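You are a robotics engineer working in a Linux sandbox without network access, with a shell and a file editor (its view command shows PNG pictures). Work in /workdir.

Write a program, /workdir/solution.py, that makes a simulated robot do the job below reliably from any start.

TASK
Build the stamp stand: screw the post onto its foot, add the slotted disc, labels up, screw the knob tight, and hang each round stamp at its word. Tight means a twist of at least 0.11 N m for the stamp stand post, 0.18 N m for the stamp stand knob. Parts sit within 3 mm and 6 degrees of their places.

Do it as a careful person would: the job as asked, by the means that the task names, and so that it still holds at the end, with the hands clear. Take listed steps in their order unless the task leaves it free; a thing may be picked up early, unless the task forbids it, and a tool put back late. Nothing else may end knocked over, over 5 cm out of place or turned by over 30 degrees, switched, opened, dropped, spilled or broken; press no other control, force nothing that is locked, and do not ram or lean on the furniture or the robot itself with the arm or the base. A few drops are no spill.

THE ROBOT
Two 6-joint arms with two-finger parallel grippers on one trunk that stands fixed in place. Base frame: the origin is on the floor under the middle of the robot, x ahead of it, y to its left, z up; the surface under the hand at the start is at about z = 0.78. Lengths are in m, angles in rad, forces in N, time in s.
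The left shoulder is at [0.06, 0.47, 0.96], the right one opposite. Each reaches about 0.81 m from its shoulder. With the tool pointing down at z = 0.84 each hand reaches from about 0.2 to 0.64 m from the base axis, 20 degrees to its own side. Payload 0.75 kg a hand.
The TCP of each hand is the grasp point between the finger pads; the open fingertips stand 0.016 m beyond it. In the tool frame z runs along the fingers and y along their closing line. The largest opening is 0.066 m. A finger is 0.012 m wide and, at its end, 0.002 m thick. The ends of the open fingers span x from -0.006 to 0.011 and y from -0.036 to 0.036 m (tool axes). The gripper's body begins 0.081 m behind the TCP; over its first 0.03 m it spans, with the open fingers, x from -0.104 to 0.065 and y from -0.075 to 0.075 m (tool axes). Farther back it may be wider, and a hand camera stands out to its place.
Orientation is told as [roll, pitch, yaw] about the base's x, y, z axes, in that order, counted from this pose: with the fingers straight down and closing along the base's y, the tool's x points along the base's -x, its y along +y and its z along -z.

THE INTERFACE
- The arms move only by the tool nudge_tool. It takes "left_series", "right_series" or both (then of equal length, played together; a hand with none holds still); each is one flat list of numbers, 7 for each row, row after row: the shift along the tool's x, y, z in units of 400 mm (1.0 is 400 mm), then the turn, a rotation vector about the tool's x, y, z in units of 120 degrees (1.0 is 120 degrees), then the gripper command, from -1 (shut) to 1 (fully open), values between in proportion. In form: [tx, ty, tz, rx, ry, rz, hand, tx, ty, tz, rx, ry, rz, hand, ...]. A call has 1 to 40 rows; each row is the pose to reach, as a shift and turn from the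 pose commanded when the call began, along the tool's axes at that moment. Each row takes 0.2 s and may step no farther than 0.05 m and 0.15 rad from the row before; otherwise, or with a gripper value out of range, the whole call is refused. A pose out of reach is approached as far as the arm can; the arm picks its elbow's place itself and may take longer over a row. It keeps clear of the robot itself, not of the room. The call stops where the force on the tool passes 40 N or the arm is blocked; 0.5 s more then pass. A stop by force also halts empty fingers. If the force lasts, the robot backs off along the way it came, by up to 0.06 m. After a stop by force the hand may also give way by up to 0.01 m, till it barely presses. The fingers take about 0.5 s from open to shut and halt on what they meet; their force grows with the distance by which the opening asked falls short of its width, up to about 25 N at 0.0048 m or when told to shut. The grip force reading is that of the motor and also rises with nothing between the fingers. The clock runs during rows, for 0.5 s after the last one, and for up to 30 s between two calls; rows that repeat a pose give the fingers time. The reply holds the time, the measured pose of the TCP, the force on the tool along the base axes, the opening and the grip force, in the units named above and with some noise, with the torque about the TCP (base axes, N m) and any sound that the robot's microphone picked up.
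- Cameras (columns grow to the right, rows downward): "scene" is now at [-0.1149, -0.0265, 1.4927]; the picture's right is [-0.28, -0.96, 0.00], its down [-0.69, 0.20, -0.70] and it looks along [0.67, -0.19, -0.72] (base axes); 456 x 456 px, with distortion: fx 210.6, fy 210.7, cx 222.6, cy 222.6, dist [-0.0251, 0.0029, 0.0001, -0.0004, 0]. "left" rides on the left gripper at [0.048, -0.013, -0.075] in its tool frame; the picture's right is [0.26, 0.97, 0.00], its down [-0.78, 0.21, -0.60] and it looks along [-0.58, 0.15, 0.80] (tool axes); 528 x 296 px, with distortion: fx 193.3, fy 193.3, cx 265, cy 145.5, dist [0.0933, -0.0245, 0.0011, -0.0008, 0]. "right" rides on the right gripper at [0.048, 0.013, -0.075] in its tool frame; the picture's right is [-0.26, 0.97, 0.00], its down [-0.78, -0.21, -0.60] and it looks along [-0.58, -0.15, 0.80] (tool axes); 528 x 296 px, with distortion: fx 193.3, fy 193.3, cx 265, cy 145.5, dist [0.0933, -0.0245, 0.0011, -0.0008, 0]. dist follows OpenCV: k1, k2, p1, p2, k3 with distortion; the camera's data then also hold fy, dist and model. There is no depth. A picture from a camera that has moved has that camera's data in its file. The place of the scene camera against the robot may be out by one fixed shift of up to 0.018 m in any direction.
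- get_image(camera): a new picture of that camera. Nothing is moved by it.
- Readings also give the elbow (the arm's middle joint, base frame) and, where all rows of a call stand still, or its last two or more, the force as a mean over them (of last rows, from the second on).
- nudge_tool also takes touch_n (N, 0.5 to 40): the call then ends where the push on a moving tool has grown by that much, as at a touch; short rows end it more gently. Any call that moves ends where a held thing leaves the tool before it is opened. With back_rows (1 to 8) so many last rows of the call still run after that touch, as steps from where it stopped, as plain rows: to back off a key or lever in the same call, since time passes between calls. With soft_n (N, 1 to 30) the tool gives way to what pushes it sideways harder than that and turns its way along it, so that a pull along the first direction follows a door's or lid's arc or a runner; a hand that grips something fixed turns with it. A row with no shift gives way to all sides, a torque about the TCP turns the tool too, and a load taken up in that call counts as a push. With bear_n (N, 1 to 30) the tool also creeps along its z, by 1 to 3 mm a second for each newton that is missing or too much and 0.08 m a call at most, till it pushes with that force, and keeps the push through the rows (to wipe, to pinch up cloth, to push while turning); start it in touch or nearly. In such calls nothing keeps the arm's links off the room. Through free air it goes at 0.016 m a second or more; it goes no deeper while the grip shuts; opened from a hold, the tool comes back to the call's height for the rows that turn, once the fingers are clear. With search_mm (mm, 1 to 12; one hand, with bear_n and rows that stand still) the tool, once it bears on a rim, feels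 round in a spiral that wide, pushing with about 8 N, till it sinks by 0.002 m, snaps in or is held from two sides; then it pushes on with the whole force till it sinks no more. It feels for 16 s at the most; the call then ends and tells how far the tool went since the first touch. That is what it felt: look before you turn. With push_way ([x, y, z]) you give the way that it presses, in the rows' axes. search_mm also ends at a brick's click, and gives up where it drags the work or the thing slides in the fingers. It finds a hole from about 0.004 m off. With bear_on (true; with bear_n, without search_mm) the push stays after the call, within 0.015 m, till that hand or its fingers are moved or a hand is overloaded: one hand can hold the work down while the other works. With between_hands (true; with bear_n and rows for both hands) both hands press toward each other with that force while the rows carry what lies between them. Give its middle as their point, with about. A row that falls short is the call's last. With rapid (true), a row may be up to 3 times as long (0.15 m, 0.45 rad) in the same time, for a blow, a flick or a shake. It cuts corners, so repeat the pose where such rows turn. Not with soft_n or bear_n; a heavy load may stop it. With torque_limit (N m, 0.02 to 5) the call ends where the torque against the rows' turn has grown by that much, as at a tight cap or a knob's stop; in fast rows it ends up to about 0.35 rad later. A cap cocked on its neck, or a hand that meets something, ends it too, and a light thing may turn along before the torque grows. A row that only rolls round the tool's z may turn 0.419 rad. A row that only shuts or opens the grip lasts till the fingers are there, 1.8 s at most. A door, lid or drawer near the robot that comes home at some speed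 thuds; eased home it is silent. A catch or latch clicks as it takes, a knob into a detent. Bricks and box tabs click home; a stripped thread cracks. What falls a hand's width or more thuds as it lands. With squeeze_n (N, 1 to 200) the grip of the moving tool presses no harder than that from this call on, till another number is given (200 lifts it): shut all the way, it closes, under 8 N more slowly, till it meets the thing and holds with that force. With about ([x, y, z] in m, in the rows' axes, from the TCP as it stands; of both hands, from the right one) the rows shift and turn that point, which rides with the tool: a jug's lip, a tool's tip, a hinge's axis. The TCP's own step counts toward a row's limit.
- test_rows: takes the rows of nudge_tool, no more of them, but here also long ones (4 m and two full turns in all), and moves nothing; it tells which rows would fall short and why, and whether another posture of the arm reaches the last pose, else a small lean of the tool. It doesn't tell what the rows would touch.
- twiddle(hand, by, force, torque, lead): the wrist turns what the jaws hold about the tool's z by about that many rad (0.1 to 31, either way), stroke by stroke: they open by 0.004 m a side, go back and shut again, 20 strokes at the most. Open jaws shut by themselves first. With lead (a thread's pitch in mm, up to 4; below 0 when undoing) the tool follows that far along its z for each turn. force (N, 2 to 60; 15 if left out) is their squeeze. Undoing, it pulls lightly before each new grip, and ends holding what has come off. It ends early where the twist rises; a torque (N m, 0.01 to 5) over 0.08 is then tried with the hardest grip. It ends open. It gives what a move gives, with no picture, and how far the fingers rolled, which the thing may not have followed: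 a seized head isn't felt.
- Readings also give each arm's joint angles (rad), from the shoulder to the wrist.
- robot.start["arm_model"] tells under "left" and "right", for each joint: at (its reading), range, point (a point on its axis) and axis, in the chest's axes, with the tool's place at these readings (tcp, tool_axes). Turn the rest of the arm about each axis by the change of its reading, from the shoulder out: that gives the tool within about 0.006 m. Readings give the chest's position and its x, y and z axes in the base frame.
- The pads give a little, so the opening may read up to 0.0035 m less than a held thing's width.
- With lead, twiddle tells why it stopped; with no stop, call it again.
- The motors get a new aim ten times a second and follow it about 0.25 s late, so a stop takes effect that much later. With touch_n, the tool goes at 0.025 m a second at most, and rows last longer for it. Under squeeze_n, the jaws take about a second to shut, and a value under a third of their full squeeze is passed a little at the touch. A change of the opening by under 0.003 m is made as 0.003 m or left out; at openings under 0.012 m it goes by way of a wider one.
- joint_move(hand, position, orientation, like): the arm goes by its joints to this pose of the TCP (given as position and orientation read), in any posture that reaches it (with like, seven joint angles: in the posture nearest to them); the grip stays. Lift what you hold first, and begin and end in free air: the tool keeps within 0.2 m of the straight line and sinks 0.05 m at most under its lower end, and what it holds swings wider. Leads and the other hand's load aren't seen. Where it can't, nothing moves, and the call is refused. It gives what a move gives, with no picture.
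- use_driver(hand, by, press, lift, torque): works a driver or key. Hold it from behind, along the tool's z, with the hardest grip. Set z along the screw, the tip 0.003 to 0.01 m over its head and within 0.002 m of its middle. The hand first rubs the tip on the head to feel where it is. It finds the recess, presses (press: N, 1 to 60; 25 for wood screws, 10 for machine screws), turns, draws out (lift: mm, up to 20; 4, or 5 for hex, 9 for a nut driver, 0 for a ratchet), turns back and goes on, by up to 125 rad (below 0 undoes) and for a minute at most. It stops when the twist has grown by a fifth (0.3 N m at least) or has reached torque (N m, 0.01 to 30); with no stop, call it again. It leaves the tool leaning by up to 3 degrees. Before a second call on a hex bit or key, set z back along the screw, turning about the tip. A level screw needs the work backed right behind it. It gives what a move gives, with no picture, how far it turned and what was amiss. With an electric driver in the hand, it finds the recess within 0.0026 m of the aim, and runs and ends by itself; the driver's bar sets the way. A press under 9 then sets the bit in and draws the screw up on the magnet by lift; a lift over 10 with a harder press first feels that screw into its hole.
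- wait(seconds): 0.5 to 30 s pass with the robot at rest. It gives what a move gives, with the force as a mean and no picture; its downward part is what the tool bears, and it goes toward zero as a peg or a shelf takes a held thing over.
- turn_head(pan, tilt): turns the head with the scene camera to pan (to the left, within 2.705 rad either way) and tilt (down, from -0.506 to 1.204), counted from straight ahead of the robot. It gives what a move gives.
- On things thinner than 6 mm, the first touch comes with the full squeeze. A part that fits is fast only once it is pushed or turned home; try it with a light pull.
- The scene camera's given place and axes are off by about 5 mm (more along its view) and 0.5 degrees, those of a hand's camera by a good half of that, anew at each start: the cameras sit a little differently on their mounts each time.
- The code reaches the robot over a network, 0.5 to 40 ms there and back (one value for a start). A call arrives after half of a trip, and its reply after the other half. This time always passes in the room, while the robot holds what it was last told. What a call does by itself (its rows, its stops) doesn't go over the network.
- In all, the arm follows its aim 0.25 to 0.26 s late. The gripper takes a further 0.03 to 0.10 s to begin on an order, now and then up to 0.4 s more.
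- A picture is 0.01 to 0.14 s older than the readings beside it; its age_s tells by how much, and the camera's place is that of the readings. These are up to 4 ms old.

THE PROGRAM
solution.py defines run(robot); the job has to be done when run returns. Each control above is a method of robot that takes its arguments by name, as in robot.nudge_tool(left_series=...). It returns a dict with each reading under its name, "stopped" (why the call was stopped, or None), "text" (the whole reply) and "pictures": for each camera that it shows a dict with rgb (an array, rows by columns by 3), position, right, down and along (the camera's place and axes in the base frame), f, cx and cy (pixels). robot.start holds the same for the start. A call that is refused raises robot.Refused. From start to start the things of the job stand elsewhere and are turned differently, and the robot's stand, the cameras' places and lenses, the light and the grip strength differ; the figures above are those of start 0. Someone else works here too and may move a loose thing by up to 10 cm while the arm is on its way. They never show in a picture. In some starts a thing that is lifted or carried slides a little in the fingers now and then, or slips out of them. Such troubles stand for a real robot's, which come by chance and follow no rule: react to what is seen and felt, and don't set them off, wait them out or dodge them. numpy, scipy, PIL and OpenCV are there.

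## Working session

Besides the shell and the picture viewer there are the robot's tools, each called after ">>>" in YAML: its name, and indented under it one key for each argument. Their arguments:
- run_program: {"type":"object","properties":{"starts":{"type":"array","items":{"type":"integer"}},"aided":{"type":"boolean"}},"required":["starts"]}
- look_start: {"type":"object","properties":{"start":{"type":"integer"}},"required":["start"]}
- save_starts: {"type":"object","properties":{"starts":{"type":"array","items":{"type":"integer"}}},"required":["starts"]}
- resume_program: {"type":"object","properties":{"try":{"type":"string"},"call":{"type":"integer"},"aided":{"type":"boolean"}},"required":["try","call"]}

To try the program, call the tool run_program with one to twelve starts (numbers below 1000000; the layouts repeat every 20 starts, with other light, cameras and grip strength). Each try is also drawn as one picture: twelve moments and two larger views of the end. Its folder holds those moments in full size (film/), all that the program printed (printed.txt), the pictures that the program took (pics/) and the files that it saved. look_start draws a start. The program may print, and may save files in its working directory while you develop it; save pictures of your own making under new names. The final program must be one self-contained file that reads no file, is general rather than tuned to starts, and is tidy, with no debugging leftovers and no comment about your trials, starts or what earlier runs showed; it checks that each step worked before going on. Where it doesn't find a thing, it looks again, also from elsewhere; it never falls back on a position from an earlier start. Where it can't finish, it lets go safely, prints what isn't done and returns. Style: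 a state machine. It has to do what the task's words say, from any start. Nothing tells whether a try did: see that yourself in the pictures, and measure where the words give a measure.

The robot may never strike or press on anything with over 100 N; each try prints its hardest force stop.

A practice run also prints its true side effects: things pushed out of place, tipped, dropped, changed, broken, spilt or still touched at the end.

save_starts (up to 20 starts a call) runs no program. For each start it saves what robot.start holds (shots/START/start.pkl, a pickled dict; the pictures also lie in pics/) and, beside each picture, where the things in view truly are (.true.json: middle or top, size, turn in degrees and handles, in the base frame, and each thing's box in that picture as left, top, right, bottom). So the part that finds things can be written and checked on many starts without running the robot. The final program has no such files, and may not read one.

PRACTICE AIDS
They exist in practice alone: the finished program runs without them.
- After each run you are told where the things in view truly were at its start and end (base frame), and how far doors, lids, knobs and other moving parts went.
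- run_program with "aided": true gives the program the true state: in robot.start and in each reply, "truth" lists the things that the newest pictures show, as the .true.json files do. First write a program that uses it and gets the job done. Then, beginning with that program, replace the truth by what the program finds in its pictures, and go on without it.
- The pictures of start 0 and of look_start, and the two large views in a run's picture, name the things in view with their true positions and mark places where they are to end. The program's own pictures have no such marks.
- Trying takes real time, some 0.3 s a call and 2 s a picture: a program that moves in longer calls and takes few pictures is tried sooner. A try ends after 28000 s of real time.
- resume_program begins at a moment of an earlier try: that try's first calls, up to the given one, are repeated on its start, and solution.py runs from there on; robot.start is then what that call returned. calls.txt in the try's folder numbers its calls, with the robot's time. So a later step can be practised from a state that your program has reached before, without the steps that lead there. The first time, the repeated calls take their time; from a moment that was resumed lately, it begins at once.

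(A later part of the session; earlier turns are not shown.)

View /workdir/v/r15707.png

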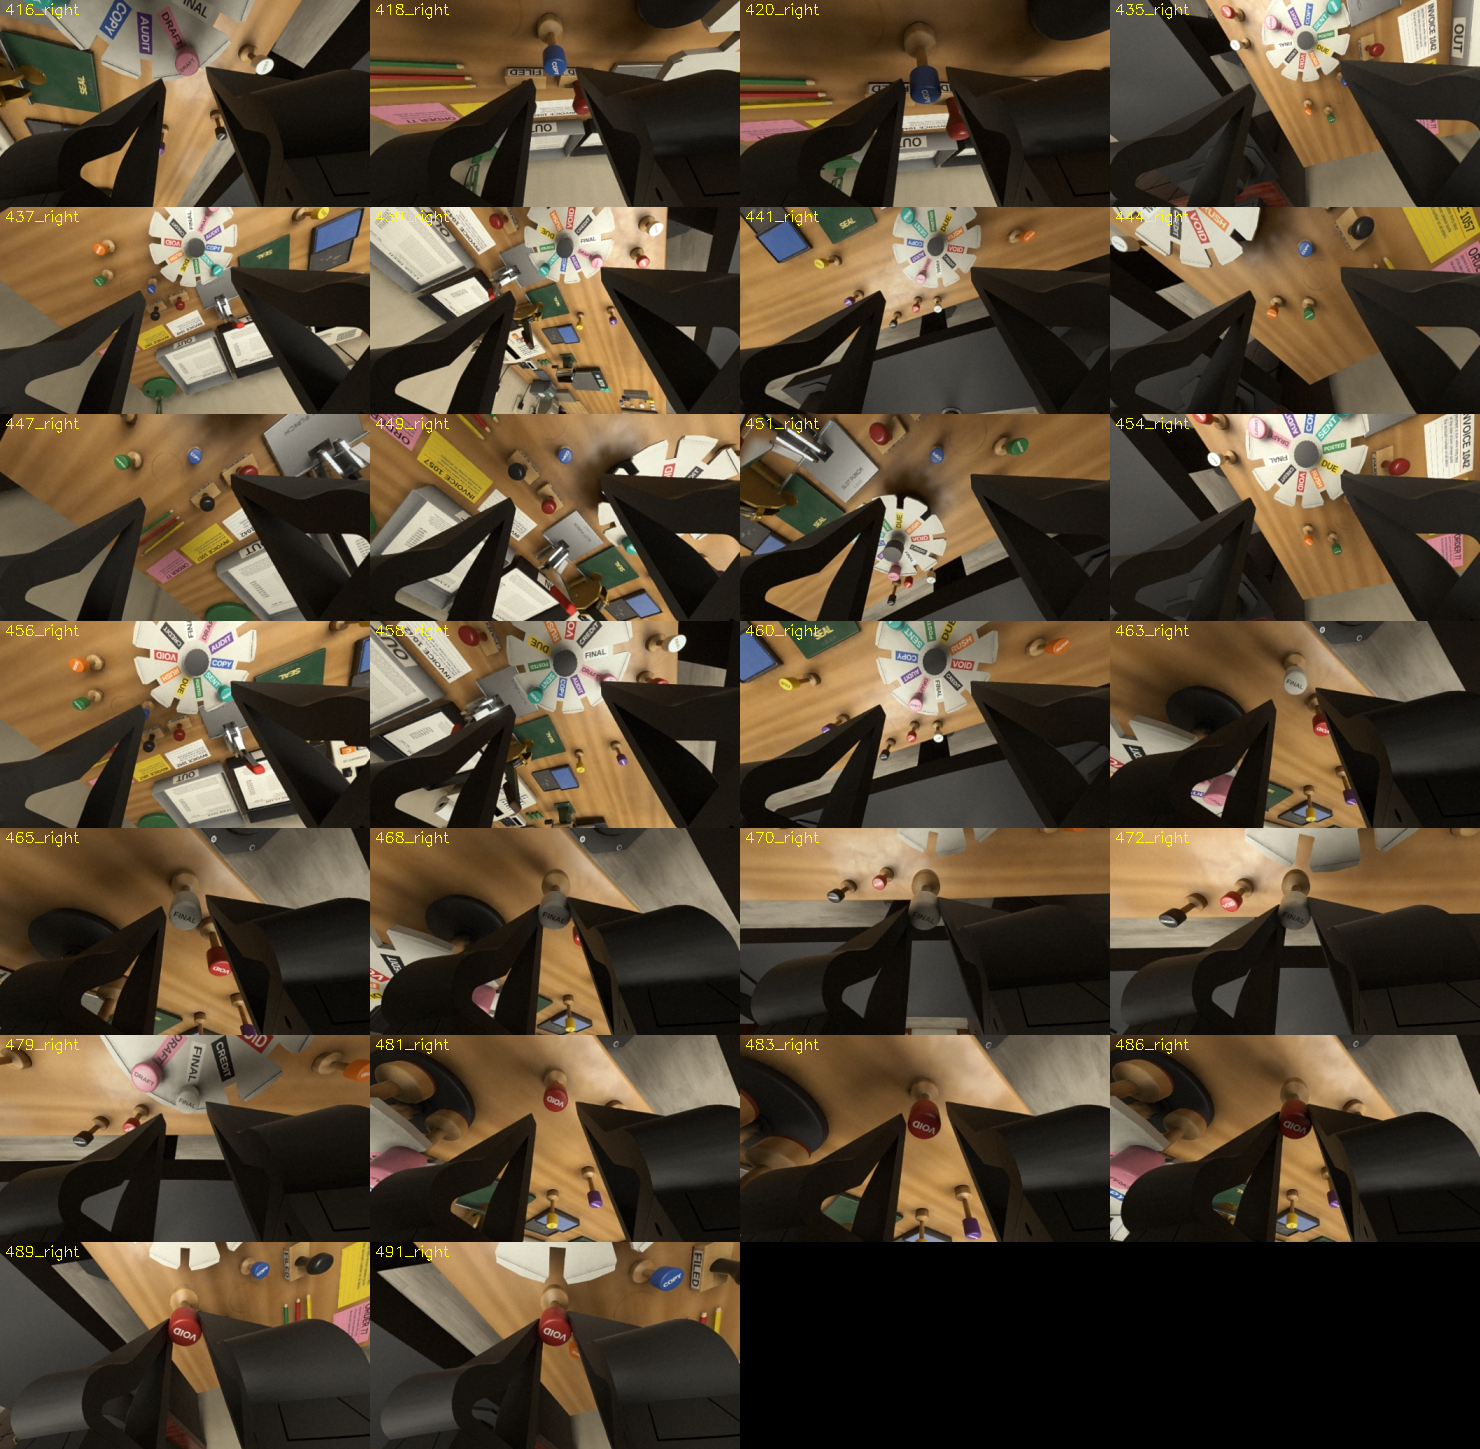

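View /workdir/v/r15707b.png

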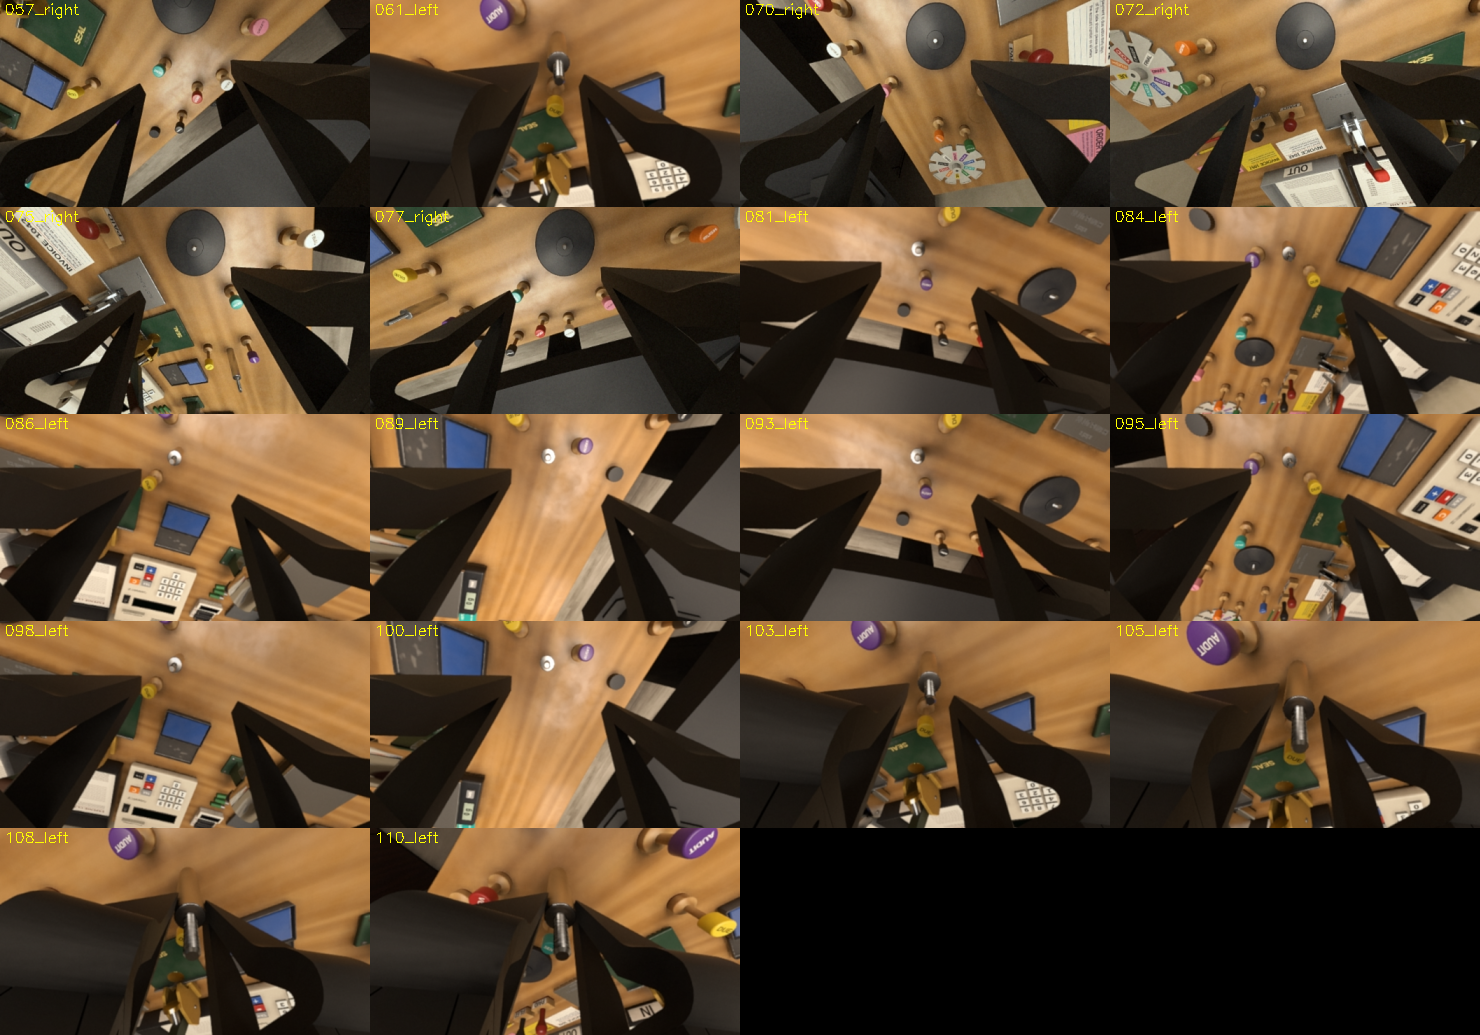

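```bash
cd /workdir; md5sum solution.py runs/032_start1302/solution.py runs/033_start21218/solution.py; python3 -m py_compile solution.py && echo compiles; grep -n "^import\|^from" solution.py; grep -nE "open\(|pickle|truth|imwrite|np\.(load|save)|TODO|debug" solution.py
```

```text
ec1a9b3796654131119257426efaea6c  solution.py
ec1a9b3796654131119257426efaea6c  runs/032_start1302/solution.py
ec1a9b3796654131119257426efaea6c  runs/033_start21218/solution.py
compiles
6:import collections
7:import copy
8:import enum
9:import functools
10:import itertools
12:import cv2
13:import numpy as np
14:from scipy.optimize import linear_sum_assignment
```

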